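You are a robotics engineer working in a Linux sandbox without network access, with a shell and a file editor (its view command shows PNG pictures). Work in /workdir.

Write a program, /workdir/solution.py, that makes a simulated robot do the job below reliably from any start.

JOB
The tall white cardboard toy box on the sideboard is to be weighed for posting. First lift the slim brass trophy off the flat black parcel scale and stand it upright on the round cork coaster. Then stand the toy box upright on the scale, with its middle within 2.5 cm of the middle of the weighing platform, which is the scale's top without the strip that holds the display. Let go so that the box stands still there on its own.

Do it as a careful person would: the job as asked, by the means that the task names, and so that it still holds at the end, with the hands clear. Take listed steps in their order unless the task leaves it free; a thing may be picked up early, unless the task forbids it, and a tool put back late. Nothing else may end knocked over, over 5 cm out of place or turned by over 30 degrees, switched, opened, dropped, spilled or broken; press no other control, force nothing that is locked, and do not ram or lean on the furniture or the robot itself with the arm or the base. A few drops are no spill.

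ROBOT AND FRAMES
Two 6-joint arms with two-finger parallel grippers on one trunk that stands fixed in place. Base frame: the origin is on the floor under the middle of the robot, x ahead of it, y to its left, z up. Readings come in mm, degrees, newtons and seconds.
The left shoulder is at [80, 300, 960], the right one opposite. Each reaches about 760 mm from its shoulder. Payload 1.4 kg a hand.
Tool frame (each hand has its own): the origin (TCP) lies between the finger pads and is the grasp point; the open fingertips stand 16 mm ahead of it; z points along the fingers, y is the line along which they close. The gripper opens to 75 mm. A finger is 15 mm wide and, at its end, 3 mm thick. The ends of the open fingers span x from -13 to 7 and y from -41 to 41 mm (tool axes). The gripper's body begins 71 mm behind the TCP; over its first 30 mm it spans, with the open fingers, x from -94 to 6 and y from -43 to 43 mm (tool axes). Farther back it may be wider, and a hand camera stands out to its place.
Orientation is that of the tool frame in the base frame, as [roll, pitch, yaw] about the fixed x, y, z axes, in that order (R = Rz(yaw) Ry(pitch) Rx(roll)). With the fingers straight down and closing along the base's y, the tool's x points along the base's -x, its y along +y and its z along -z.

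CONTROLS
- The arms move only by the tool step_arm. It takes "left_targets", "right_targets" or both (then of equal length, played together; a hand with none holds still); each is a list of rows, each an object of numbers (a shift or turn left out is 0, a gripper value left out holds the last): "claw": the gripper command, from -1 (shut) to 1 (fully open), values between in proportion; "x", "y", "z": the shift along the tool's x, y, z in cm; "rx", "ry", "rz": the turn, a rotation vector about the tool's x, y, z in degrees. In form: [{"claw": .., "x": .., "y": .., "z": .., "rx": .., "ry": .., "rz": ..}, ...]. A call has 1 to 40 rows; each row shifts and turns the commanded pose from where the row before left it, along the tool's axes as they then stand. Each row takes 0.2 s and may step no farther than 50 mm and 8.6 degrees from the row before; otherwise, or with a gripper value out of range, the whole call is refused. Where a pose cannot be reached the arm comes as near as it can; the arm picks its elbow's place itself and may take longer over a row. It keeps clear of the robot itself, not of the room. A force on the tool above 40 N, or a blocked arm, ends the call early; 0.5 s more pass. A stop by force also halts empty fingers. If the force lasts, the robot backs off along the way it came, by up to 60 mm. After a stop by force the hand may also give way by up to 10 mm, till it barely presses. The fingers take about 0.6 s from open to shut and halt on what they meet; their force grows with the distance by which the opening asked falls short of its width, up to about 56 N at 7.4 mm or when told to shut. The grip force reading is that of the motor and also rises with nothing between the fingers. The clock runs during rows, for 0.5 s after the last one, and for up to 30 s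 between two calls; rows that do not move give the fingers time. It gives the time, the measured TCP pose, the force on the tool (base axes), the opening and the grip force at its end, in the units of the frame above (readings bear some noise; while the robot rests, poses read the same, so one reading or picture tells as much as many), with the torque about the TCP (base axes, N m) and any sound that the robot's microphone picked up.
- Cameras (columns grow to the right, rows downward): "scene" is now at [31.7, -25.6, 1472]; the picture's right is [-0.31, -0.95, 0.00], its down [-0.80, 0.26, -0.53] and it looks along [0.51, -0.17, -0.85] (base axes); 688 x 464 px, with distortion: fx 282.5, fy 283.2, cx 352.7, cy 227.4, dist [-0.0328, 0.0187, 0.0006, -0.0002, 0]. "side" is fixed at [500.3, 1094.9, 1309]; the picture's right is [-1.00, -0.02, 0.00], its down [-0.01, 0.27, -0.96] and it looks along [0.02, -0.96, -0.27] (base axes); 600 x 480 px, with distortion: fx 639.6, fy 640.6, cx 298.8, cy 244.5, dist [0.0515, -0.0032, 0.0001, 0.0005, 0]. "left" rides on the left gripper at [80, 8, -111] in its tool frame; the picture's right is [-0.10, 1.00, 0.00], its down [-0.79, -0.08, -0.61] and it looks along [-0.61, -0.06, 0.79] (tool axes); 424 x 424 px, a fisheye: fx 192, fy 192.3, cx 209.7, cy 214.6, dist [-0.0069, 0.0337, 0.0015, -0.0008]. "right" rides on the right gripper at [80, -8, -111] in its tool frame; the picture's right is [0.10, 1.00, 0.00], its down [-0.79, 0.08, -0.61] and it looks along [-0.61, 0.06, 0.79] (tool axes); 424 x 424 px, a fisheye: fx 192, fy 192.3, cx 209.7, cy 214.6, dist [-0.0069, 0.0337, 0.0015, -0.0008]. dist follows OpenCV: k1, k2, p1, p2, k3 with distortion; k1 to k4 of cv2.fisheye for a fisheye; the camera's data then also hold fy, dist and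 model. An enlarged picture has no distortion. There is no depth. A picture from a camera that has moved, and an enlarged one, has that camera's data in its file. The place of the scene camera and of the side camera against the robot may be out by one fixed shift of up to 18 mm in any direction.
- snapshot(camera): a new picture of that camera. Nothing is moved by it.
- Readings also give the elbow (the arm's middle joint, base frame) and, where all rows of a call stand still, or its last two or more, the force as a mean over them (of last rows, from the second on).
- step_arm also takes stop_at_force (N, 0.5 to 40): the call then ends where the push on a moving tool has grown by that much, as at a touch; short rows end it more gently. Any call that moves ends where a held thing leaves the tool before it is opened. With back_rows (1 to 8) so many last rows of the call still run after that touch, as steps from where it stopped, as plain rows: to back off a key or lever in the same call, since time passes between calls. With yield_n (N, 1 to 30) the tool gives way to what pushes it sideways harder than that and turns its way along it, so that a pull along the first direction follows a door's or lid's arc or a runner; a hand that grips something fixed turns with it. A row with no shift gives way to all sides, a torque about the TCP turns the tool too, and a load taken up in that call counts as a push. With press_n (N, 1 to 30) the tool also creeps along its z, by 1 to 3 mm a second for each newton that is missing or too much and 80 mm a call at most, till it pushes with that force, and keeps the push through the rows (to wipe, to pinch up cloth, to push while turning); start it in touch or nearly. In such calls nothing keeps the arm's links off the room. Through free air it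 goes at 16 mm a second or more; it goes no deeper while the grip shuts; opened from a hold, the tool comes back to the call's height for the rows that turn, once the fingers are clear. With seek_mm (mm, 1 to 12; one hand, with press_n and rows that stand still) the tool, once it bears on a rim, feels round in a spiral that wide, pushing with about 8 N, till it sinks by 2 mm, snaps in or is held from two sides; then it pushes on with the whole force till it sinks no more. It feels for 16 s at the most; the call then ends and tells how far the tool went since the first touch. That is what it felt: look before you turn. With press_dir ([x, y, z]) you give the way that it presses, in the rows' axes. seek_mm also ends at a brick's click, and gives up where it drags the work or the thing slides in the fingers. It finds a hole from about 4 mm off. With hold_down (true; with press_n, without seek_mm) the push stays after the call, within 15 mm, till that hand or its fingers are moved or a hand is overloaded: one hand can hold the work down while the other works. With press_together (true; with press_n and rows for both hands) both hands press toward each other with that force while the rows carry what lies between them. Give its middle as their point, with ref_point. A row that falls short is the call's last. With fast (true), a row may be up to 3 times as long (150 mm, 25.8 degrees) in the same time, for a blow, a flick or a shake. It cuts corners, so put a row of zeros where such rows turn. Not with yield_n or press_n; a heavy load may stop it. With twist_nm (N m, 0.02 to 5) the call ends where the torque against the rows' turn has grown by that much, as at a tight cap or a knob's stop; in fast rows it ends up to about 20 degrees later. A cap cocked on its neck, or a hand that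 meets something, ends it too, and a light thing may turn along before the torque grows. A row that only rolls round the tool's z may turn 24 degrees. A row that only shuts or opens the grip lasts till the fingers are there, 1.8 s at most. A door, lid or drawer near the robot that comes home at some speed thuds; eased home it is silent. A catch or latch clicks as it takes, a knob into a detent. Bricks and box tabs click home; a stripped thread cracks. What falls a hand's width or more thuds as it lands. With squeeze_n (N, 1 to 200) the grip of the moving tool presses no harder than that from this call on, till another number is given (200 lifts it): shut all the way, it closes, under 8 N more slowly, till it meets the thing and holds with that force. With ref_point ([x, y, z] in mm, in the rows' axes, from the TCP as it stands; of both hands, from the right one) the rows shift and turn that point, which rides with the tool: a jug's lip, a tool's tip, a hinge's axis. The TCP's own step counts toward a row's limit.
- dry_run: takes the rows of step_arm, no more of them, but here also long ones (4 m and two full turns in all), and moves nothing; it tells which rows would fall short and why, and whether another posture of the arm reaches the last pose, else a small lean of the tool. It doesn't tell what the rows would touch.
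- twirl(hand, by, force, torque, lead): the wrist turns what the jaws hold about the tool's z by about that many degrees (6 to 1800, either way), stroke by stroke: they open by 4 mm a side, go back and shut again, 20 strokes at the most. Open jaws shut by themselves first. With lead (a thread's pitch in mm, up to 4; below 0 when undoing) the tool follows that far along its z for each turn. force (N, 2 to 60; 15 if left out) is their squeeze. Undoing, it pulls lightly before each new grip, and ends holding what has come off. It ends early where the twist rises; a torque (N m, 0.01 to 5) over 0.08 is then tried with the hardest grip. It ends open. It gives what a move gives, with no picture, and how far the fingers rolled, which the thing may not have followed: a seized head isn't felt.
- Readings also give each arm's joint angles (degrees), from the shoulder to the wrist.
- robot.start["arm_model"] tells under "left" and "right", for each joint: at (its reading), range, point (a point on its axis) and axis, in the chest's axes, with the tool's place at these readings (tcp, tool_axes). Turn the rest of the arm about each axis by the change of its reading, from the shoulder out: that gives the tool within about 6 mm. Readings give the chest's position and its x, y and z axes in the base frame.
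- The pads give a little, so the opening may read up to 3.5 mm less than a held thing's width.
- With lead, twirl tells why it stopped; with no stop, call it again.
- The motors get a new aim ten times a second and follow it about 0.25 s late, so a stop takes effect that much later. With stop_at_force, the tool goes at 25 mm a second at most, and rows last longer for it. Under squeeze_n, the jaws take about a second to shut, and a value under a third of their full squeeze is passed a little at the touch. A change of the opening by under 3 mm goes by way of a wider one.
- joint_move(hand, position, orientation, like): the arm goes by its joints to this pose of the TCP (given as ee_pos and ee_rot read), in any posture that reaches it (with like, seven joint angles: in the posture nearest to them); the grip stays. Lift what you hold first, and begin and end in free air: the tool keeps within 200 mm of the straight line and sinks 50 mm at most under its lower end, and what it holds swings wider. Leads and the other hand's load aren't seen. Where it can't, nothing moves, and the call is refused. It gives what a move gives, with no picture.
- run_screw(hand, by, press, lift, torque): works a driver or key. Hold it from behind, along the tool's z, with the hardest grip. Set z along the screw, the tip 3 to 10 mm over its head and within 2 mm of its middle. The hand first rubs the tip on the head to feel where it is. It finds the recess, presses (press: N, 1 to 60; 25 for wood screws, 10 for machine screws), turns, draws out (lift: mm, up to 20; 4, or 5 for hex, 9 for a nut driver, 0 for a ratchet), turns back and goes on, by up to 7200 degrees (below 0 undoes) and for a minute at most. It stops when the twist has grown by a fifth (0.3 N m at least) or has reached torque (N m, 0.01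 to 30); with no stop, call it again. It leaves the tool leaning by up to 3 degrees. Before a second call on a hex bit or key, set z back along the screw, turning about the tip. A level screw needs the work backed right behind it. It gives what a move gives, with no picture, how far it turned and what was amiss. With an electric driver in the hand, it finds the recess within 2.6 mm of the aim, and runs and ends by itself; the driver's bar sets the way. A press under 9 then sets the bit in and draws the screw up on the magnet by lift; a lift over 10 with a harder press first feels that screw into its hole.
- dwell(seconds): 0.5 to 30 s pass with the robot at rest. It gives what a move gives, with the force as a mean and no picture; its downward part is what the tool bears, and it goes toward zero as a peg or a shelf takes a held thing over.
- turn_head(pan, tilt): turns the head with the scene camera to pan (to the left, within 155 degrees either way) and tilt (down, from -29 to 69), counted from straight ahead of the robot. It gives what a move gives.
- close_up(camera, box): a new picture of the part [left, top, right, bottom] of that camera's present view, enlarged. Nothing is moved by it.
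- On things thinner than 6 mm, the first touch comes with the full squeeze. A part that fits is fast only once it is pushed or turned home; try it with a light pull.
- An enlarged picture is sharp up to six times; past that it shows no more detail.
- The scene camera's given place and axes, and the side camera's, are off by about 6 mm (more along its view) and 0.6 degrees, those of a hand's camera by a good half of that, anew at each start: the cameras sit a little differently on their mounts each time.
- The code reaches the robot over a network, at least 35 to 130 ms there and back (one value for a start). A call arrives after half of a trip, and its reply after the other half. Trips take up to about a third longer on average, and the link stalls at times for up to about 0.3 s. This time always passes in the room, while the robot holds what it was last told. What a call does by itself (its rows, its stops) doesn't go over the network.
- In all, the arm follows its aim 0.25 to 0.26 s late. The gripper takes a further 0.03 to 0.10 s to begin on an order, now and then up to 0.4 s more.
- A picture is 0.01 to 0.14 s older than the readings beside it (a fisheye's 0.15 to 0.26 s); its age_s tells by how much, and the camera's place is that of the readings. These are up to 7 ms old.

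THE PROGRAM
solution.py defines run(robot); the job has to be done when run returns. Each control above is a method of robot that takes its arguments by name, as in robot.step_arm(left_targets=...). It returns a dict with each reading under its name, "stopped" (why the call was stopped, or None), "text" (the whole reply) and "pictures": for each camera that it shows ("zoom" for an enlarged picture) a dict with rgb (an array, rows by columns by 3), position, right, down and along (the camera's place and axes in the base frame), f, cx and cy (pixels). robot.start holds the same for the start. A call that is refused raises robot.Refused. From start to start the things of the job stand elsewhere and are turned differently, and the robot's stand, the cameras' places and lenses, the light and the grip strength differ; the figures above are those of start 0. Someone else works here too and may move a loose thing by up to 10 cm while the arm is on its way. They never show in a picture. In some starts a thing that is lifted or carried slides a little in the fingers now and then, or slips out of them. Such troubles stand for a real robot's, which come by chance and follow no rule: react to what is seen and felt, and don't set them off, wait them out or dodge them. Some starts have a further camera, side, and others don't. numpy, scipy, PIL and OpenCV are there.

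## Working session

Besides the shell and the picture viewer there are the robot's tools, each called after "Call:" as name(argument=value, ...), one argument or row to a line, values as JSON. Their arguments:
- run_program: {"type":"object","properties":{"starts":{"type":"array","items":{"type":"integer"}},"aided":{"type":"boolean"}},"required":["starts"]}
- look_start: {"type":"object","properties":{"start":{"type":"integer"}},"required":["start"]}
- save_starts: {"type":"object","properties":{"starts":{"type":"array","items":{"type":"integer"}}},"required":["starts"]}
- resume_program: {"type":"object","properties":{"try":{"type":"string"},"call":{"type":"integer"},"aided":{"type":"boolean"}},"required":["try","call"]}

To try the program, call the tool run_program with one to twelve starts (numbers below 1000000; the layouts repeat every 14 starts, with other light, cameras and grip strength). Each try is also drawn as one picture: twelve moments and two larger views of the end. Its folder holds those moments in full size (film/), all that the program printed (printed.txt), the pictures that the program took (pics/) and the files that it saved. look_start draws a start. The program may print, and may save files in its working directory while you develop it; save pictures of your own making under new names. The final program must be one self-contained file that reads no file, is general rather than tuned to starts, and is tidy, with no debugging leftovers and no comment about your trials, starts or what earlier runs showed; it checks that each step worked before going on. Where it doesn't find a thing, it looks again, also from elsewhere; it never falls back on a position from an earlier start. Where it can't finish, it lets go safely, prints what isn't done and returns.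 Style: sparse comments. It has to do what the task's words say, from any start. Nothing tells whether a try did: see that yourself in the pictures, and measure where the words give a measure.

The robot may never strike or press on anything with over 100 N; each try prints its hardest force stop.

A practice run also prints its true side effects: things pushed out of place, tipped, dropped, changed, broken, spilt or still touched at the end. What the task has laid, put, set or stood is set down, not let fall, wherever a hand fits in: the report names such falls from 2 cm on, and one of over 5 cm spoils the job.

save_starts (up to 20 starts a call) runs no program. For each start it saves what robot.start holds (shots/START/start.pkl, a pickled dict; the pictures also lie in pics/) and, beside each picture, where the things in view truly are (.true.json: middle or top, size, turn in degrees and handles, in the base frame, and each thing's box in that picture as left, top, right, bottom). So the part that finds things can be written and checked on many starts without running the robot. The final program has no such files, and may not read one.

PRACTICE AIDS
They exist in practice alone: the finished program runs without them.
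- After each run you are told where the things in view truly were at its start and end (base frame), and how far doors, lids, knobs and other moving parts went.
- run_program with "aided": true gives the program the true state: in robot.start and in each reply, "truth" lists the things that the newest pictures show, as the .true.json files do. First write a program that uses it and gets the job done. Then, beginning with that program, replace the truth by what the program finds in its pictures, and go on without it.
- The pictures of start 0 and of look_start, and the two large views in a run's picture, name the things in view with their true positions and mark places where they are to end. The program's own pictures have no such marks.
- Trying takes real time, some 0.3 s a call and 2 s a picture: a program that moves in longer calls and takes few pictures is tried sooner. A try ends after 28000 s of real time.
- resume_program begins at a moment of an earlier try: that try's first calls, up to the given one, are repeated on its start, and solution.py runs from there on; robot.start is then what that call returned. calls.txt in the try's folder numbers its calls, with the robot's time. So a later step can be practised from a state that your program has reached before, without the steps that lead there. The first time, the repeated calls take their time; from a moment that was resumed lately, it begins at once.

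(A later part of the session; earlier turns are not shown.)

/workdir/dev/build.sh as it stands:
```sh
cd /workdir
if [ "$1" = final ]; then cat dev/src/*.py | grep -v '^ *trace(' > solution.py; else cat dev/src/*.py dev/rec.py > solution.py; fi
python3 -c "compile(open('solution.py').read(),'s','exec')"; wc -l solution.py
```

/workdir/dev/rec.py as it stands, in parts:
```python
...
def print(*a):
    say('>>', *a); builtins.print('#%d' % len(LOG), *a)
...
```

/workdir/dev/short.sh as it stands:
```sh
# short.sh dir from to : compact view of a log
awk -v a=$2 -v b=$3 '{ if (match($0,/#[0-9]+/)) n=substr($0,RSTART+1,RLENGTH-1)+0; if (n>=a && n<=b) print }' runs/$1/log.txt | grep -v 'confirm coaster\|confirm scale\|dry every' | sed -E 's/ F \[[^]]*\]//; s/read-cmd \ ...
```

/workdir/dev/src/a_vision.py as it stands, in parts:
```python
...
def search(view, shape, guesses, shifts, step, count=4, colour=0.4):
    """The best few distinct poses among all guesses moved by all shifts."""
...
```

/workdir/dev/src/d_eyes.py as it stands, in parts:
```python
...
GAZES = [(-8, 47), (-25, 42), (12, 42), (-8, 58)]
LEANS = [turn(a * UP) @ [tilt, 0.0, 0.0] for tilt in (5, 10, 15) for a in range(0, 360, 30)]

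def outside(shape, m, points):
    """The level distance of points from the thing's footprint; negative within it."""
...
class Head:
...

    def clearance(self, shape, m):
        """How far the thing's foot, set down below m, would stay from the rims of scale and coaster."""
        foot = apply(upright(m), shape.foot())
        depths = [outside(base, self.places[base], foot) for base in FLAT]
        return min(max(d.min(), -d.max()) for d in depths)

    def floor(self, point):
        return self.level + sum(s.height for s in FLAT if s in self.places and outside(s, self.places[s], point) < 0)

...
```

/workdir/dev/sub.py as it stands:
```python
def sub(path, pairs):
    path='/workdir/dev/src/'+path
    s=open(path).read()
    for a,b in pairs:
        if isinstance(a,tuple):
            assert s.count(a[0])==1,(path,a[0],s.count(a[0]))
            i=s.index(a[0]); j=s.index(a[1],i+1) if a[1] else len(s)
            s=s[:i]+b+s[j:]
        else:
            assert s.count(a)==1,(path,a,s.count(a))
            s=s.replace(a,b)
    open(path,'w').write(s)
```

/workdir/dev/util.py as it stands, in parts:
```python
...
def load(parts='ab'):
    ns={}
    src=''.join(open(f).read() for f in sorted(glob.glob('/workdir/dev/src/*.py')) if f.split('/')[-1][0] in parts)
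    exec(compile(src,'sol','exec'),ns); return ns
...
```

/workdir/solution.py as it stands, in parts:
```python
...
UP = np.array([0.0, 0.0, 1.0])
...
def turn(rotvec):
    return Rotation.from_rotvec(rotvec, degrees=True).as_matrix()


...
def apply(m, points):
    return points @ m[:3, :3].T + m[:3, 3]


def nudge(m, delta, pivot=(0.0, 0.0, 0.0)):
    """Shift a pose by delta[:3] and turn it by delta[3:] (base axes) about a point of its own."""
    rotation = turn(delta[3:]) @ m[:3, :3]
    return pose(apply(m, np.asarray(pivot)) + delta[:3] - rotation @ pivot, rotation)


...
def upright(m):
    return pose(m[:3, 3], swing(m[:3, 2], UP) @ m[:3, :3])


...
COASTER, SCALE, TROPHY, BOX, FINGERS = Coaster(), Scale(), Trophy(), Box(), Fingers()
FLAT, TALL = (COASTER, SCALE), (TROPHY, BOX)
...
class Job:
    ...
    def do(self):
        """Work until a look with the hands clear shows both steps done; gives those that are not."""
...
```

Call:
run_program(
  starts=[20,21,22,23],
  aided=true,
)

```text
start 20: the program ran to its end; ended at 244 s after 271 calls; force stops 0; side effects: none; picture: runs/016_start20/film.png
truly, at the start (base frame, mm): brass trophy middle [648.0, -130.0, 949.0], turned -90.0 degrees; coaster top [539.0, 171.0, 840.0], turned -6.0 degrees; toy robot box middle [620.0, -310.0, 958.0], turned 0.0 degrees; parcel scale pan top [648.0, -130.0, 852.0], turned -90.0 degrees; wooden souvenir block middle [550.0, 339.0, 897.0], turned -90.0 degrees; parcel scale tare button middle [544.0, -185.0, 854.0], slid to -0.0 (shut 0.0, open 2.0); coaster middle [539.0, 171.0, 837.0], turned -6.0 degrees; parcel scale middle [630.0, -130.0, 843.0], turned -90.0 degrees; keepsake chest drawer middle [687.0, 188.0, 857.0], slid to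 0.0 (shut 0.0, open 90.0); sideboard drawer middle [591.0, 108.0, 736.0], slid to 0.0 (shut 0.0, open 195.0); forest picture block middle [595.0, 547.0, 874.0], turned -90.0 degrees; keepsake chest lid middle [705.0, 188.0, 954.0], turned to -0.0 degrees (shut 0.0, open 92.0); keepsake chest middle [707.0, 188.0, 890.0], turned -90.0 degrees; camera middle [685.0, 144.0, 1011.0], turned -90.0 degrees; model ship middle [652.0, 630.0, 1036.0], turned -90.0 degrees; right light bar button middle [722.0, -543.0, 956.0], slid to -0.0 (shut 0.0, open 3.0)
truly, at the end (base frame, mm): brass trophy middle [539.0, 173.0, 937.0], turned -49.0 degrees; coaster top [539.0, 171.0, 840.0], turned -6.0 degrees; toy robot box middle [648.0, -130.0, 976.0], turned 16.0 degrees; parcel scale pan top [648.0, -130.0, 852.0], turned -90.0 degrees; wooden souvenir block middle [550.0, 339.0, 897.0], turned -90.0 degrees; coaster middle [539.0, 171.0, 837.0], turned -6.0 degrees; parcel scale tare button middle [544.0, -185.0, 854.0], slid to -0.0 (shut 0.0, open 2.0); forest picture block middle [595.0, 547.0, 874.0], turned -90.0 degrees; parcel scale middle [630.0, -130.0, 843.0], turned -90.0 degrees; keepsake chest lid middle [705.0, 188.0, 954.0], turned to -0.0 degrees (shut 0.0, open 92.0); model ship middle [652.0, 630.0, 1036.0], turned -90.0 degrees; keepsake chest drawer middle [687.0, 188.0, 857.0], slid to 0.0 (shut 0.0, open 90.0); camera middle [685.0, 144.0, 1011.0], turned -90.0 degrees; keepsake chest middle [707.0, 188.0, 890.0], turned -90.0 degrees; sideboard drawer middle [591.0, 108.0, 736.0], slid to 0.0 (shut 0.0, open 195.0)
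truly, parts that move: parcel scale tare button slides from 0 (shut) to 2 (open) mm: -0 at the start, -0 to -0 on the way, -0 at the end; keepsake chest drawer slides from 0 (shut) to 90 (open) mm: 0 at the start, 0 to 0 on the way, 0 at the end; sideboard drawer slides from 0 (shut) to 195 (open) mm: 0 at the start, 0 to 0 on the way, 0 at the end; keepsake chest lid turns from 0 (shut) to 92 (open) degrees: -0 at the start, -0 to -0 on the way, -0 at the end; right light bar button slides from 0 (shut) to 3 (open) mm: -0 at the start, -0 to -0 on the way, -0 at the end
#16 glance right [[19, 333, 344]]
#19 glance left [[88, 504, 489]]
#79 shuffled toy box (-80, 40) 0
#126 shuffled trophy (50, 45) 0
#271 left []
#271 cpu 40

start 21: the program ran to its end; ended at 317 s after 347 calls; force stops 0; side effects: none; picture: runs/016_start21/film.png
truly, at the start (base frame, mm): brass trophy middle [598.0, -130.0, 949.0], turned -90.0 degrees; coaster top [503.0, 157.0, 840.0], turned -160.0 degrees; toy robot box middle [570.0, -310.0, 958.0], turned 0.0 degrees; parcel scale pan top [598.0, -130.0, 852.0], turned -90.0 degrees; wooden souvenir block middle [500.0, 339.0, 897.0], turned -90.0 degrees; coaster middle [503.0, 157.0, 837.0], turned -160.0 degrees; parcel scale tare button middle [494.0, -185.0, 854.0], slid to -0.0 (shut 0.0, open 2.0); keepsake chest drawer middle [637.0, 188.0, 857.0], slid to 0.0 (shut 0.0, open 90.0); sideboard drawer middle [541.0, 108.0, 736.0], slid to 0.0 (shut 0.0, open 195.0); keepsake chest middle [657.0, 188.0, 890.0], turned -90.0 degrees; keepsake chest lid middle [655.0, 188.0, 954.0], turned to -0.0 degrees (shut 0.0, open 92.0); forest picture block middle [545.0, 547.0, 874.0], turned -90.0 degrees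; camera middle [635.0, 144.0, 1011.0], turned -90.0 degrees; parcel scale middle [580.0, -130.0, 843.0], turned -90.0 degrees; model ship middle [602.0, 630.0, 1036.0], turned -90.0 degrees; right light bar button middle [672.0, -543.0, 956.0], slid to -0.0 (shut 0.0, open 3.0)
truly, at the end (base frame, mm): brass trophy middle [509.0, 159.0, 937.0], turned -38.0 degrees; coaster top [503.0, 157.0, 840.0], turned -160.0 degrees; toy robot box middle [600.0, -131.0, 976.0], turned 17.0 degrees; parcel scale pan top [598.0, -130.0, 852.0], turned -90.0 degrees; wooden souvenir block middle [500.0, 339.0, 897.0], turned -90.0 degrees; parcel scale tare button middle [494.0, -185.0, 854.0], slid to -0.0 (shut 0.0, open 2.0); coaster middle [503.0, 157.0, 837.0], turned -160.0 degrees; forest picture block middle [545.0, 547.0, 874.0], turned -90.0 degrees; keepsake chest lid middle [655.0, 188.0, 954.0], turned to -0.0 degrees (shut 0.0, open 92.0); model ship middle [602.0, 630.0, 1036.0], turned -90.0 degrees; keepsake chest drawer middle [637.0, 188.0, 857.0], slid to 0.0 (shut 0.0, open 90.0); camera middle [635.0, 144.0, 1011.0], turned -90.0 degrees; parcel scale middle [580.0, -130.0, 843.0], turned -90.0 degrees; keepsake chest middle [657.0, 188.0, 890.0], turned -90.0 degrees; sideboard drawer middle [541.0, 108.0, 736.0], slid to 0.0 (shut 0.0, open 195.0)
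truly, parts that move: parcel scale tare button slides from 0 (shut) to 2 (open) mm: -0 at the start, -0 to -0 on the way, -0 at the end; keepsake chest drawer slides from 0 (shut) to 90 (open) mm: 0 at the start, 0 to 0 on the way, 0 at the end; sideboard drawer slides from 0 (shut) to 195 (open) mm: 0 at the start, 0 to 0 on the way, 0 at the end; keepsake chest lid turns from 0 (shut) to 92 (open) degrees: -0 at the start, -0 to -0 on the way, -0 at the end; right light bar button slides from 0 (shut) to 3 (open) mm: -0 at the start, -0 to -0 on the way, -0 at the end
#16 glance right [[430, 135, 414]]
#19 glance left [[7, 279, 267]]
#77 shuffled toy box (70, 40) 10
#129 shuffled trophy (50, -45) 0
#170 Trouble: the trophy has slid too far in the fingers
#173 Trouble: the trophy is not between the fingers
#208 Trouble: the trophy is not between the fingers
#347 left []
#347 cpu 48

start 22: the program ran to its end; ended at 273 s after 309 calls; force stops 0; side effects: none; picture: runs/016_start22/film.png
truly, at the start (base frame, mm): brass trophy middle [598.0, -80.0, 949.0], turned -90.0 degrees; coaster top [512.0, 200.0, 840.0], turned 8.0 degrees; toy robot box middle [570.0, -260.0, 958.0], turned 0.0 degrees; parcel scale pan top [598.0, -80.0, 852.0], turned -90.0 degrees; wooden souvenir block middle [500.0, 389.0, 897.0], turned -90.0 degrees; coaster middle [512.0, 200.0, 837.0], turned 8.0 degrees; keepsake chest drawer middle [637.0, 238.0, 857.0], slid to 0.0 (shut 0.0, open 90.0); parcel scale tare button middle [494.0, -135.0, 854.0], slid to -0.0 (shut 0.0, open 2.0); sideboard drawer middle [541.0, 158.0, 736.0], slid to 0.0 (shut 0.0, open 195.0); keepsake chest middle [657.0, 238.0, 890.0], turned -90.0 degrees; keepsake chest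 lid middle [655.0, 238.0, 954.0], turned to -0.0 degrees (shut 0.0, open 92.0); camera middle [635.0, 194.0, 1011.0], turned -90.0 degrees; forest picture block middle [545.0, 597.0, 874.0], turned -90.0 degrees; parcel scale middle [580.0, -80.0, 843.0], turned -90.0 degrees; model ship middle [602.0, 680.0, 1036.0], turned -90.0 degrees; right light bar button middle [672.0, -493.0, 956.0], slid to -0.0 (shut 0.0, open 3.0)
truly, at the end (base frame, mm): brass trophy middle [516.0, 200.0, 937.0], turned -18.0 degrees; coaster top [512.0, 200.0, 840.0], turned 8.0 degrees; toy robot box middle [602.0, -81.0, 976.0], turned 22.0 degrees; parcel scale pan top [598.0, -80.0, 852.0], turned -90.0 degrees; wooden souvenir block middle [500.0, 389.0, 897.0], turned -90.0 degrees; coaster middle [512.0, 200.0, 837.0], turned 8.0 degrees; parcel scale tare button middle [494.0, -135.0, 854.0], slid to -0.0 (shut 0.0, open 2.0); keepsake chest lid middle [655.0, 238.0, 954.0], turned to -0.0 degrees (shut 0.0, open 92.0); keepsake chest drawer middle [637.0, 238.0, 857.0], slid to 0.0 (shut 0.0, open 90.0); camera middle [635.0, 194.0, 1011.0], turned -90.0 degrees; forest picture block middle [545.0, 597.0, 874.0], turned -90.0 degrees; keepsake chest middle [657.0, 238.0, 890.0], turned -90.0 degrees; sideboard drawer middle [541.0, 158.0, 736.0], slid to 0.0 (shut 0.0, open 195.0); right light bar button middle [672.0, -493.0, 956.0], slid to -0.0 (shut 0.0, open 3.0); model ship middle [602.0, 680.0, 1036.0], turned -90.0 degrees; parcel scale middle [580.0, -80.0, 843.0], turned -90.0 degrees
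truly, parts that move: keepsake chest drawer slides from 0 (shut) to 90 (open) mm: 0 at the start, 0 to 0 on the way, 0 at the end; parcel scale tare button slides from 0 (shut) to 2 (open) mm: -0 at the start, -0 to -0 on the way, -0 at the end; sideboard drawer slides from 0 (shut) to 195 (open) mm: 0 at the start, 0 to 0 on the way, 0 at the end; keepsake chest lid turns from 0 (shut) to 92 (open) degrees: -0 at the start, -0 to -0 on the way, -0 at the end; right light bar button slides from 0 (shut) to 3 (open) mm: -0 at the start, -0 to -0 on the way, -0 at the end
#16 glance right [[77, 432, 418]]
#19 glance left [[48, 26, 322]]
#79 shuffled toy box (-80, 40) 0
#139 shuffled trophy (50, -45) 0
#309 left []
#309 cpu 41

start 23: the program ran to its end; ended at 249 s after 277 calls; force stops 0; side effects: none; picture: runs/016_start23/film.png
truly, at the start (base frame, mm): brass trophy middle [598.0, -80.0, 949.0], turned -90.0 degrees; coaster top [487.0, 187.0, 840.0], turned -50.0 degrees; toy robot box middle [570.0, -260.0, 958.0], turned 0.0 degrees; parcel scale pan top [598.0, -80.0, 852.0], turned -90.0 degrees; wooden souvenir block middle [500.0, 389.0, 897.0], turned -90.0 degrees; coaster middle [487.0, 187.0, 837.0], turned -50.0 degrees; keepsake chest drawer middle [637.0, 238.0, 857.0], slid to 0.0 (shut 0.0, open 90.0); sideboard drawer middle [541.0, 158.0, 736.0], slid to 0.0 (shut 0.0, open 195.0); parcel scale tare button middle [494.0, -135.0, 854.0], slid to -0.0 (shut 0.0, open 2.0); keepsake chest middle [657.0, 238.0, 890.0], turned -90.0 degrees; keepsake chest lid middle [655.0, 238.0, 954.0], turned to -0.0 degrees (shut 0.0, open 92.0); camera middle [635.0, 194.0, 1011.0], turned -90.0 degrees; forest picture block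 middle [545.0, 597.0, 874.0], turned -90.0 degrees; parcel scale middle [580.0, -80.0, 843.0], turned -90.0 degrees; model ship middle [602.0, 680.0, 1036.0], turned -90.0 degrees; right light bar button middle [672.0, -493.0, 956.0], slid to -0.0 (shut 0.0, open 3.0)
truly, at the end (base frame, mm): brass trophy middle [493.0, 189.0, 937.0], turned -47.0 degrees; coaster top [487.0, 187.0, 840.0], turned -50.0 degrees; toy robot box middle [598.0, -79.0, 976.0], turned 22.0 degrees; parcel scale pan top [598.0, -80.0, 852.0], turned -90.0 degrees; wooden souvenir block middle [500.0, 389.0, 897.0], turned -90.0 degrees; coaster middle [487.0, 187.0, 837.0], turned -50.0 degrees; parcel scale tare button middle [494.0, -135.0, 854.0], slid to -0.0 (shut 0.0, open 2.0); keepsake chest lid middle [655.0, 238.0, 954.0], turned to -0.0 degrees (shut 0.0, open 92.0); keepsake chest drawer middle [637.0, 238.0, 857.0], slid to 0.0 (shut 0.0, open 90.0); camera middle [635.0, 194.0, 1011.0], turned -90.0 degrees; forest picture block middle [545.0, 597.0, 874.0], turned -90.0 degrees; keepsake chest middle [657.0, 238.0, 890.0], turned -90.0 degrees; right light bar button middle [672.0, -493.0, 956.0], slid to -0.0 (shut 0.0, open 3.0); sideboard drawer middle [541.0, 158.0, 736.0], slid to 0.0 (shut 0.0, open 195.0); parcel scale middle [580.0, -80.0, 843.0], turned -90.0 degrees; model ship middle [602.0, 680.0, 1036.0], turned -90.0 degrees
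truly, parts that move: keepsake chest drawer slides from 0 (shut) to 90 (open) mm: 0 at the start, 0 to 0 on the way, 0 at the end; sideboard drawer slides from 0 (shut) to 195 (open) mm: 0 at the start, 0 to 0 on the way, 0 at the end; parcel scale tare button slides from 0 (shut) to 2 (open) mm: -0 at the start, -0 to -0 on the way, -0 at the end; keepsake chest lid turns from 0 (shut) to 92 (open) degrees: -0 at the start, -0 to -0 on the way, -0 at the end; right light bar button slides from 0 (shut) to 3 (open) mm: -0 at the start, -0 to -0 on the way, -0 at the end
#16 glance right [[76, 106, 164]]
#19 glance left [[12, 314, 310]]
#77 shuffled toy box (70, 40) 10
#132 shuffled trophy (55, 0) 0
#277 left []
#277 cpu 41
```

```bash
cd /workdir; sh dev/short.sh 016_start21 150 215; grep -h 'plan ' runs/016_*/log.txt
```

```text
#150 t141.5 r n5 hand [ 621.6 -170.1 998.4] rc 3.9 w 74.9 g 0
 #151 sight trophy [0.52/0.45 1.00 0.80 [ 5.8 1.3 -8.9] tilt 0.4/0]
#152 t143.3 r n5 hand [ 665.4 -176.5 999.1] rc 6. w 74.9 g 0
#153 t144.3 r n2 hand [ 665.5 -176.7 997.3] rc 6.2 w 74.9 g 0
 #154 sight trophy [0.59/0.50 0.89 0.80 [ 4.2 1.7 -6.4] tilt 0.4/0]
#155 t145.5 r n2 hand [ 667.4 -178.7 994.5] rc 3.4 w 74.9 g 0
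#156 t147.8 r n3 hand [ 667.1 -178.3 994. ] rc 2.9 w 38.8 g 34
 #158 sight trophy [0.60/0.51 0.79 0.80 [ 6.8 -0.3 -8.8] tilt 0.4/0]
 #158 watch trophy [0.44/0.42 0.13 0.00 [ 6.8 -1. -9.3] tilt 0.2/0]
 grip tcp [ 9.2 -0.3 150.8] lat 0.4 up [ -0.6 -20.1]
#160 t150.0 r n3 hand [ 664.9 -178.5 994.5] rc -9.4 w 38.9 g 35 b[650, -176, 950] t0
#161 t151.2 r n3 hand [ 663.7 -178.5 995. ] rc -20.9 w 38.9 g 34 b[648, -177, 950] t1
#162 t152.4 r n3 hand [ 663.6 -178.8 995.7] rc -31.8 w 38.9 g 35 b[648, -178, 950] t1
 #164 sight trophy [0.61/0.50 0.79 0.80 [ 5.5 -0.1 -7. ] tilt 2.4/1]
 #164 watch trophy [0.48/0.37 0.20 0.00 [ 4.2 -1.7 -7.3] tilt 2.6/1]
 grip tcp [ 8.2 -0.4 150.1] lat 0.4 up [ -0.5 -20.4]
#166 t154.5 r n3 hand [ 657.4 -181.7 995.6] rc -42.2 w 38.9 g 34 b[643, -180, 950] t1
#167 t156.2 r n3 hand [ 657. -183.7 1016.8] rc -31.4 w 39.3 g 31 b[640, -182, 950] t1
#168 t157.2 r n2 hand [ 657. -183.5 1016.6] rc -25.2 w 39.3 g 32 b[640, -182, 950] t1
 #170 sight trophy [0.74/0.71 0.57 0.80 [ 5.5 -0.4 -8.9] tilt 2.5/1]
 #170 watch trophy [0.56/0.53 0.26 0.00 [ 8.1 -0.9 -8.7] tilt 2.4/1]
 grip tcp [ 8.4 -0.2 173. ] lat 0.2 up [ 0.2 -16.7]
>> Trouble: the trophy has slid too far in the fingers
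#171 t159.2 r n3 hand [ 651.8 -184.6 1017.3] rc -41.1 w 39.3 g 32 b[633, -184, 950] t1
#172 t160.4 r n3 hand [ 651.6 -184.9 1020.8] rc -49. w 39.3 g 31 b[632, -184, 953] t1
#173 t162.2 r n2 hand [ 661.2 -183.3 1070.2] rc 0. w 0.2 g 12 stopped in row 2 (right hand): the held thing left the tool; the commanded pose is now the measured one
>> Trouble: the trophy is not between the fingers
#174 t163.6 r n3 hand [ 661.4 -183.8 1069.9] rc -0.3 w 9.7 g 0
#175 t165.2 r n3 hand [ 661.4 -183.8 1069.9] rc -0.3 w 75.3 g 0
#176 t167.8 r n10 hand [ 534.9 -167.9 1066.7] rc -3.2 w 75.3 g 0
#177 t171.0 r n13 hand [ 340.9 -340.3 998.3] rc -1.7 w 75.3 g 0
 #180 confirm trophy [0.57/0.48 1.00 0.80 [ 16.7 -3.6 -18.7] tilt 1.8/0]
 #181 confirm toy box [0.79/0.73 1.00 0.25 [ 6.8 -0. -9.7] tilt 0.3/0]
 miss trophy [ 128. -339.5]
 miss toy box [ 46.5 -141.3]
 plan right trophy az -9 radial 11 [ 645.3 -185.5 996.7] pitch 20
#183 t175.1 r n13 hand [ 515.4 -168.6 994.3] rc -2.4 w 75.3 g 0
 #184 sight trophy [0.56/0.49 1.00 0.80 [ 10.7 -8.9 -27. ] tilt 3.3/0]
#185 t176.6 r n2 hand [ 514.7 -166.2 993.7] rc -3. w 75.3 g 0
#186 t177.6 r n2 hand [ 516.5 -165.6 996.9] rc -2.1 w 75.3 g 0
 #187 sight trophy [0.55/0.47 1.00 0.80 [ 3.9 -3. -8.4] tilt 0.3/0]
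#188 t179.2 r n4 hand [ 560.7 -171.6 1000.3] rc 1.3 w 75.3 g 0
#189 t180.2 r n2 hand [ 562.1 -172.1 997. ] rc 1. w 75.3 g 0
 #190 sight trophy [0.56/0.47 1.00 0.80 [ 2.3 2. -7.8] tilt 0.5/0]
#191 t181.3 r n2 hand [ 562.9 -173. 996.8] rc 0.7 w 75.3 g 0
 #192 sight trophy [0.55/0.45 1.00 0.80 [ 3.3 0.5 -8.8] tilt 0.1/0]
#193 t183.1 r n5 hand [ 604.9 -178.4 999.5] rc 3.4 w 75.3 g 0
 #194 sight trophy [0.55/0.44 1.00 0.80 [ 1.3 0.8 -8.8] tilt 0.3/0]
#195 t184.9 r n5 hand [ 645.2 -186.6 998.7] rc 4.9 w 75.3 g 0
 #196 sight trophy [0.59/0.49 0.89 0.80 [ 3.2 1.5 -7.3] tilt 0.4/0]
#197 t186.1 r n2 hand [ 646.8 -187.7 998.9] rc 5. w 75.3 g 0
#198 t188.4 r n3 hand [ 646.6 -186.9 998.8] rc 4.9 w 39.4 g 35
 #200 sight trophy [0.61/0.46 0.74 0.80 [ 5. -0.1 -10.4] tilt 1.1/1]
 #200 watch trophy [0.59/0.53 0.15 0.00 [ 5.4 -0.4 -8.8] tilt 0.2/1]
 grip tcp [ 6.8 -0.1 156.3] lat 0.2 up [ -0.6 -18.9]
#202 t190.8 r n4 hand [ 645.3 -185.6 999.2] rc -13. w 39.4 g 34 b[633, -186, 949] t0
#203 t192.0 r n3 hand [ 643.9 -184.8 1000. ] rc -24.8 w 39.4 g 35 b[632, -186, 950] t1
#204 t193.2 r n3 hand [ 641.3 -187.5 1000.6] rc -36.2 w 39.4 g 35 b[629, -189, 950] t1
 #206 sight trophy [0.66/0.54 0.78 0.80 [ 4.2 1.6 -7.8] tilt 2.8/1]
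 #206 watch trophy [0.40/0.34 0.08 0.00 [ 5.6 -0.2 -6.8] tilt 2.4/1]
 grip tcp [ 5.5 -0.2 155.7] lat 0.2 up [ -0.5 -18.6]
#208 t196.5 r n3 hand [ 637.7 -191.9 1041.1] rc 0. w 0.0 g 4 stopped in row 3 (right hand): the held thing left the tool; the commanded pose is now the measured one
>> Trouble: the trophy is not between the fingers
#209 t197.9 r n3 hand [ 637.4 -191.1 1041.2] rc 0.1 w 10.1 g 0
#210 t199.4 r n3 hand [ 637.1 -191.5 1040.1] rc -1. w 74.8 g 0
#211 t202.0 r n10 hand [ 509.8 -170.4 1037.9] rc -2.2 w 74.8 g 0
#212 t205.0 r n12 hand [ 340.2 -339. 999.8] rc -0.2 w 74.8 g 0
 #215 confirm trophy [0.55/0.46 1.00 0.80 [ 14.6 -3.2 -16.3] tilt 2.0/0]
  plan right toy box az 0 radial -2 [ 604.4 -315.3  964.9] pitch 8
  plan right trophy az -5 radial 15 [ 664.6 -136.3  991.9] pitch 20
  plan right trophy az 3 radial 18 [716.7 -92.  991.9] pitch 20
  plan right toy box az -0 radial 3 [ 525.  -274.2  964.9] pitch 8
  plan right toy box az -0 radial -1 [ 551.9 -311.2  969.7] pitch 8
  plan right trophy az -8 radial 17 [ 612.5 -132.1  996.7] pitch 20
  plan right trophy az -8 radial 12 [ 665.5 -177.4  996.7] pitch 20
  plan right trophy az -9 radial 11 [ 645.3 -185.5  996.7] pitch 20
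  plan right trophy az -4 radial 11 [ 628.9 -196.6  996.7] pitch 20
  plan right toy box az 9 radial 3 [ 625.4 -276.9  969.7] pitch 8
  plan right toy box az 0 radial 4 [ 545.1 -260.3  976. ] pitch 8
  plan right trophy az -18 radial 22 [ 603.6  -81.9 1003. ] pitch 20
  plan right trophy az -23 radial 17 [ 654.7 -128.2 1003. ] pitch 20
  plan right toy box az 1 radial 10 [ 468.6 -220.7  976. ] pitch 8
  plan right toy box az 0 radial 5 [ 550.9 -259.3  977.1] pitch 8
  plan right trophy az 2 radial 22 [ 611.7  -80.6 1004.1] pitch 20
  plan right trophy az 5 radial 20 [ 668.6  -79.5 1004.1] pitch 20
  plan right toy box az 11 radial 8 [ 620.3 -221.5  977.1] pitch 8
```

```bash
cd /workdir; for r in 010_start7 010_start8 009_start1 010_start5 011_start12; do echo == $r; grep -E 'grip tcp|>>|^#.* [bt]\[|left the tool' runs/$r/log.txt | sed -E 's/ F \[[^]]*\]//; s/read-cmd \[[^]]*\]//; s/ lat.*//; s/ +/ /g' | awk '/grip tcp/{z=$NF; gsub(/\]/,"",z); if (p!="" && (z-p>8)) {print b3; print b2; print b1; print "   JUMP", p, "->", z}; p=z; next} /left the tool/{print b2; print b1; print; p=""} {b3=b2;b2=b1;b1=$0}' | cut -c1-130; done
```

```text
== 010_start7
#108 t103.3 r n4 hand [ 541.5 -323.4 1017.9] w 51.6 g 17 t[558, -309, 958] t0
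#109 t104.5 r n3 hand [ 540.9 -323.2 1017.5] w 51.6 g 16 t[558, -309, 958] t0
#110 t105.7 r n3 hand [ 539.6 -323.2 1017.3] w 51.6 g 16 t[557, -309, 958] t0
   JUMP 143.3 -> 188.6
== 010_start8
#129 t109.2 r n3 hand [ 551.6 -264.3 1023.6] w 51.6 g 17 t[572, -260, 997] t0
#133 t112.1 r n6 hand [ 561.6 -211.3 1038.6] w 51.3 g 21 t[563, -211, 965] t6
#134 t113.3 r n3 hand [ 563.1 -209.3 1038.1] w 51.3 g 21 t[565, -209, 964] t5
   JUMP 150.6 -> 206.1
== 009_start1
== 010_start5
#36 t41.6 r n3 hand [ 595.7 -88.9 1000.5] w 39.1 g 40 b[595, -81, 950] t0
#40 t44.0 r n3 hand [ 593.2 -90. 1001.4] w 39.1 g 40 b[593, -83, 950] t1
#41 t46.4 r n3 hand [ 598. -88.3 1048.7] w 1.0 g 0 stopped in row 3 (right hand): the held thing left the tool; the commanded pose
== 011_start12
#36 t41.6 r n3 hand [594.3 -61.7 995. ] w 39.4 g 32 b[596, -81, 949] t0
#40 t43.9 r n3 hand [593.4 -60.6 996.2] w 39.4 g 32 b[595, -82, 950] t0
#41 t46.1 r n3 hand [ 599.8 -59.4 1040.2] w 0.1 g 5 stopped in row 3 (right hand): the held thing left the tool; the commanded pos
```

```bash
cd /workdir; cat > /tmp/g.py <<'EOF'
import re,glob
for d in sorted(glob.glob('/workdir/runs/01[01246]*/log.txt'))+sorted(glob.glob('/workdir/runs/00[789]*/log.txt')):
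    txt=open(d).read()
    for seg in txt.split('  plan ')[1:]:
        if 'trophy' not in seg.split('\n')[0]: continue
        az=re.search(r'az (\S+)',seg)[1]
        L=[l for l in seg.split('\n') if re.match(r'#\d+ t.* b\[',l)]
        G=re.findall(r'grip tcp \[ *(\S+) +(\S+) +([^]]+)\]',seg)
        if not L or not G: continue
        w=[re.search(r' w (\S+) g (\S+)',l).groups() for l in L]
        F=[re.search(r'F \[([^]]*)\]',l)[1].split()[2] for l in L]
        print(d.split('/')[-2].ljust(12),az.rjust(3),'w',w[0],w[-1],'grip',G[0][0],G[0][2].strip(),'->',G[-1][0],G[-1][2].strip(),'SLIP' if 'left the tool' in seg else '', 'Fz',' '.join(F[:7]))
EOF
python3 /tmp/g.py; cat shots/0/pics/000_scene.true.json | python3 -c "
import json,sys
for t in json.load(sys.stdin)['things']:
    if 'trophy' in t['name']: print(t)"
```

```text
010_start5    17 w ('39.1', '40') ('39.1', '40') grip 7.8 155. -> 5.9 154.2 SLIP Fz -2.2 -2.3 -4.2 -2.5
010_start5    16 w ('39.0', '41') ('38.3', '36') grip 8.8 154.3 -> 12. 154.8  Fz -3.0 -2.9 -3.0 -3.0 -4.0 -4.7 -3.5
010_start6    16 w ('38.9', '36') ('38.9', '35') grip 8.4 153.8 -> 7.4 153.3  Fz -2.4 -1.6 -2.4 -3.0 -2.2 -5.2 -1.7
010_start7    17 w ('38.9', '35') ('38.9', '35') grip 8.6 154.1 -> 7.2 153.4  Fz -2.2 -3.5 -3.8 -2.7 -3.5 -4.8 -5.2
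010_start8   -36 w ('39.2', '34') ('38.3', '31') grip 9.1 146.4 -> 9.7 146.5  Fz -4.9 -6.3 -4.4 -2.4 -2.6 -4.1 -2.5
011_start10   18 w ('39.1', '34') ('38.9', '34') grip 8.8 152.7 -> 7.6 152.1  Fz -3.8 -2.8 -5.1 -4.1 -3.4 -3.7 -5.3
011_start11   17 w ('38.7', '32') ('38.7', '32') grip 9. 154.6 -> 8.1 154.4  Fz -2.4 -3.9 -3.0 -3.5 -2.6 -3.6 -4.0
011_start12   19 w ('39.4', '32') ('39.4', '32') grip 8. 154.8 -> 6.2 154.1 SLIP Fz -3.6 -3.1 -2.5 -3.1
011_start12   19 w ('39.0', '33') ('38.4', '29') grip 10.1 155.2 -> 15.5 156.5  Fz -4.5 -4.9 -4.1 -2.9 -3.5 -3.2 -5.8
011_start13   19 w ('38.6', '34') ('38.0', '31') grip 9.2 154.4 -> 11.4 154.7  Fz -3.1 -5.3 -5.7 -4.5 -3.9 -2.3 -5.0
011_start14   18 w ('38.9', '34') ('38.9', '34') grip 8.9 154. -> 7.4 152.9  Fz -1.5 -3.4 -1.1 -2.0 -3.3 -3.5 -3.1
011_start9    17 w ('38.9', '36') ('38.9', '36') grip 9.6 155.5 -> 8.8 154.8  Fz -3.6 -4.1 -3.2 -3.4 -4.3 -2.3 -3.3
014_start15   16 w ('39.1', '36') ('39.1', '36') grip 9.5 155. -> 8.2 154.2  Fz -3.5 -3.5 -3.6 -3.8 -4.5 -2.9 -1.9
014_start16   17 w ('38.8', '34') ('38.8', '34') grip 8. 154.9 -> 6.9 154.1  Fz -3.2 -3.3 -3.9 -3.5 -4.6 -4.8 -5.8
014_start17   18 w ('39.1', '33') ('39.1', '33') grip 9.7 155.2 -> 5.7 155.5  Fz -1.4 -3.7 -4.3 -2.3 -3.3 -4.4 -3.6
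014_start18   19 w ('38.4', '34') ('38.3', '35') grip 10.1 153.7 -> 9.2 152.5  Fz -2.7 -4.8 -3.8 -3.9 -3.1 -3.9 -4.4
016_start20   -5 w ('38.5', '35') ('38.5', '35') grip 8.8 155.6 -> 8. 155.1  Fz -3.8 -3.4 -3.2 -1.9 -3.6 -3.7 -3.2
016_start20    3 w ('38.8', '35') ('38.8', '35') grip 9.3 153. -> 9.1 152.6  Fz -7.5 -3.7 -2.3 -5.1 -2.5 -2.2 -3.2
016_start21   -8 w ('39.2', '35') ('39.2', '34') grip 8. 155.8 -> 4.9 156.5  Fz -2.5 -6.7 -5.9 -4.1 -2.2 -6.5 -5.8
016_start21   -8 w ('38.9', '35') ('39.3', '31') grip 9.2 150.8 -> 8.4 173. SLIP Fz -3.3 -3.0 -4.6 -2.9 -3.5 -3.6 -2.6
016_start21   -9 w ('39.4', '34') ('39.4', '35') grip 6.8 156.3 -> 5.5 155.7 SLIP Fz -2.1 -3.7 -4.3
016_start21   -4 w ('39.4', '35') ('38.1', '31') grip 7.7 153.9 -> 17.1 155.5  Fz -1.5 -3.6 -3.3 -4.3 -3.2 -3.6 -3.3
016_start22  -18 w ('39.2', '33') ('39.2', '33') grip 8.3 152.7 -> 8.2 152.6  Fz -2.1 -4.2 -3.8 -3.6 -3.5 -5.6 -5.3
016_start22  -23 w ('39.2', '34') ('39.2', '34') grip 9.4 155.3 -> 8.4 154.7  Fz -3.2 -4.3 -3.2 -2.9 -4.3 -3.8 -4.0
016_start23    2 w ('38.6', '38') ('38.6', '38') grip 8.8 149.4 -> 5.6 150.  Fz -3.3 -3.5 -5.3 -3.3 -3.7 -4.2 -5.7
016_start23    5 w ('37.9', '40') ('37.9', '39') grip 10.6 150.7 -> 12.5 149.4  Fz -5.3 -3.6 -3.8 -2.0 -3.0 -4.1 -2.9
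007_start1    17 w ('39.4', '35') ('75.2', '0') grip -3.9 158. -> -4.9 158.1  Fz -2.9 -1.8 -3.0 -2.0 -5.2 -3.9 -3.7
007_start2    20 w ('39.9', '34') ('75.0', '0') grip -5. 157.8 -> -4.2 157.3  Fz -2.7 -1.3 -1.8 -2.9 -5.2 -4.3 -3.1
007_start3    16 w ('40.1', '36') ('75.1', '0') grip -4.4 155.1 -> -1.7 155.4  Fz -2.2 -2.5 0.1 0.1 -6.0 -6.7 -4.8
007_start4    18 w ('38.9', '34') ('74.9', '0') grip -4.5 157. -> -3.5 156.4  Fz -3.1 -2.6 -4.0 -2.0 -5.8 -6.1 -4.2
009_start1    17 w ('38.7', '35') ('38.7', '36') grip 8.9 150.5 -> 8. 150.3  Fz -2.4 -2.0 -3.9 -3.4 -4.0 -2.9 -3.4
009_start5    17 w ('38.8', '40') ('38.6', '38') grip 9.1 154.2 -> 9.1 174.4  Fz -3.8 -1.9 -2.6 -5.8 -4.8 -2.4 -5.9
009_start5    17 w ('39.2', '40') ('39.2', '40') grip 8.7 154.4 -> 5.8 153. SLIP Fz -3.4 -5.6 -4.8
009_start5    17 w ('39.1', '40') ('39.2', '42') grip 7.4 150.9 -> 5.4 150.2  Fz -3.1 -3.6 -4.1 -4.1 -5.0 -2.1 -5.9
009_start5    17 w ('38.6', '41') ('38.3', '39') grip 10.7 154.9 -> 12.6 175.1  Fz -2.9 -3.0 -3.0 -3.2 -3.4 -6.1 -5.8
009_start5    23 w ('38.8', '40') ('38.8', '39') grip 28.7 186.4 -> 28.7 186.4  Fz -7.3 -9.6 -0.3 0.0 -0.1 -0.8 -4.3
009_start5    24 w ('38.7', '39') ('38.7', '39') grip 8.6 154.1 -> 25.2 188.1 SLIP Fz -3.2 -4.1 -5.9 -4.8 -6.2
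009_start5    24 w ('38.9', '40') ('38.9', '40') grip 7.6 150.5 -> 6.3 150.2  Fz -3.2 -5.5 -3.9 -5.0 -4.5 -4.7 -4.7
{'name': 'brass trophy', 'centre': [648.0, -80.0, 949.0], 'size': [60.0, 60.0, 194.0], 'yaw': -90.0, 'tilt': 0, 'foot_top_z': [852.0, 1046.0], 'box': [284, 112, 314, 177]}
```

```bash
cd /workdir; cat > /tmp/e.py <<'EOF'
import sys; sys.path.insert(0,'/workdir/dev')
from sub import sub
sub('d_eyes.py',[
(("    def clearance(self, shape, m):","    def floor("),
'''    def clearance(self, shape, m):
        """How far the thing, set down below m, would be from tipping on the rim of scale or coaster."""
        foot = apply(upright(m), shape.foot())
        depths = [outside(base, self.places[base], foot) for base in FLAT]
        return min(max(d.min(), OVERHANG - d.max()) for d in depths)

'''),
("LEANS = [","OVERHANG = 14.0\nLEANS = ["),
])
EOF
python3 /tmp/e.py
cat > dev/h_mover.py <<'EOF'
def _run(robot):
    job = Job(robot); H = job.head
    k = int(robot.start['left_force'][0] * 1000 + robot.start['right_ee_pos'][0] * 10 + robot.start['left_ee_pos'][1] * 10)
    rng = np.random.default_rng(abs(k))
    def shift(lo, hi, a0=0, a1=360): return turn(rng.uniform(a0, a1) * UP) @ [rng.uniform(lo, hi), 0, 0]
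    todo = {TROPHY: [0, 2], BOX: [0, 3]}
    transfer, align, follow = job.transfer, job.align, H.follow
    state = {}
    def fake_transfer(shape, base):
        state.clear()
        if todo[shape]:
            state['blind'] = todo[shape].pop(0)
            d = shift(20, 90, 130, 230) if state['blind'] else shift(20, 100, 60, 300)
            H.places[shape] = nudge(H.places[shape], np.r_[d, 0, 0, 0]); print('fake', shape.name, d.round(), 'blind', state['blind'])
        else:
            state['follow'] = int(rng.integers(3, 6))
            d = shift(40, 100, 200, 300) if base is COASTER else shift(30, 60, 200, 300)
            H.places[base] = nudge(H.places[base], np.r_[d, 0, 0, 0]); print('fake', base.name, d.round(), 'blind', state['follow'])
        transfer(shape, base)
    def fake_align(plan, slack):
        if state.get('blind'): state['blind'] -= 1
        else: align(plan, slack)
    def fake_follow(base):
        if state.get('follow'): state['follow'] -= 1
        else: follow(base)
    job.transfer, job.align, H.follow = fake_transfer, fake_align, fake_follow
    print('left', [s.name for s, b in job.do()])
EOF
sh dev/build.sh; cat dev/h_mover.py >> solution.py
```

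```text
1118 solution.py
```

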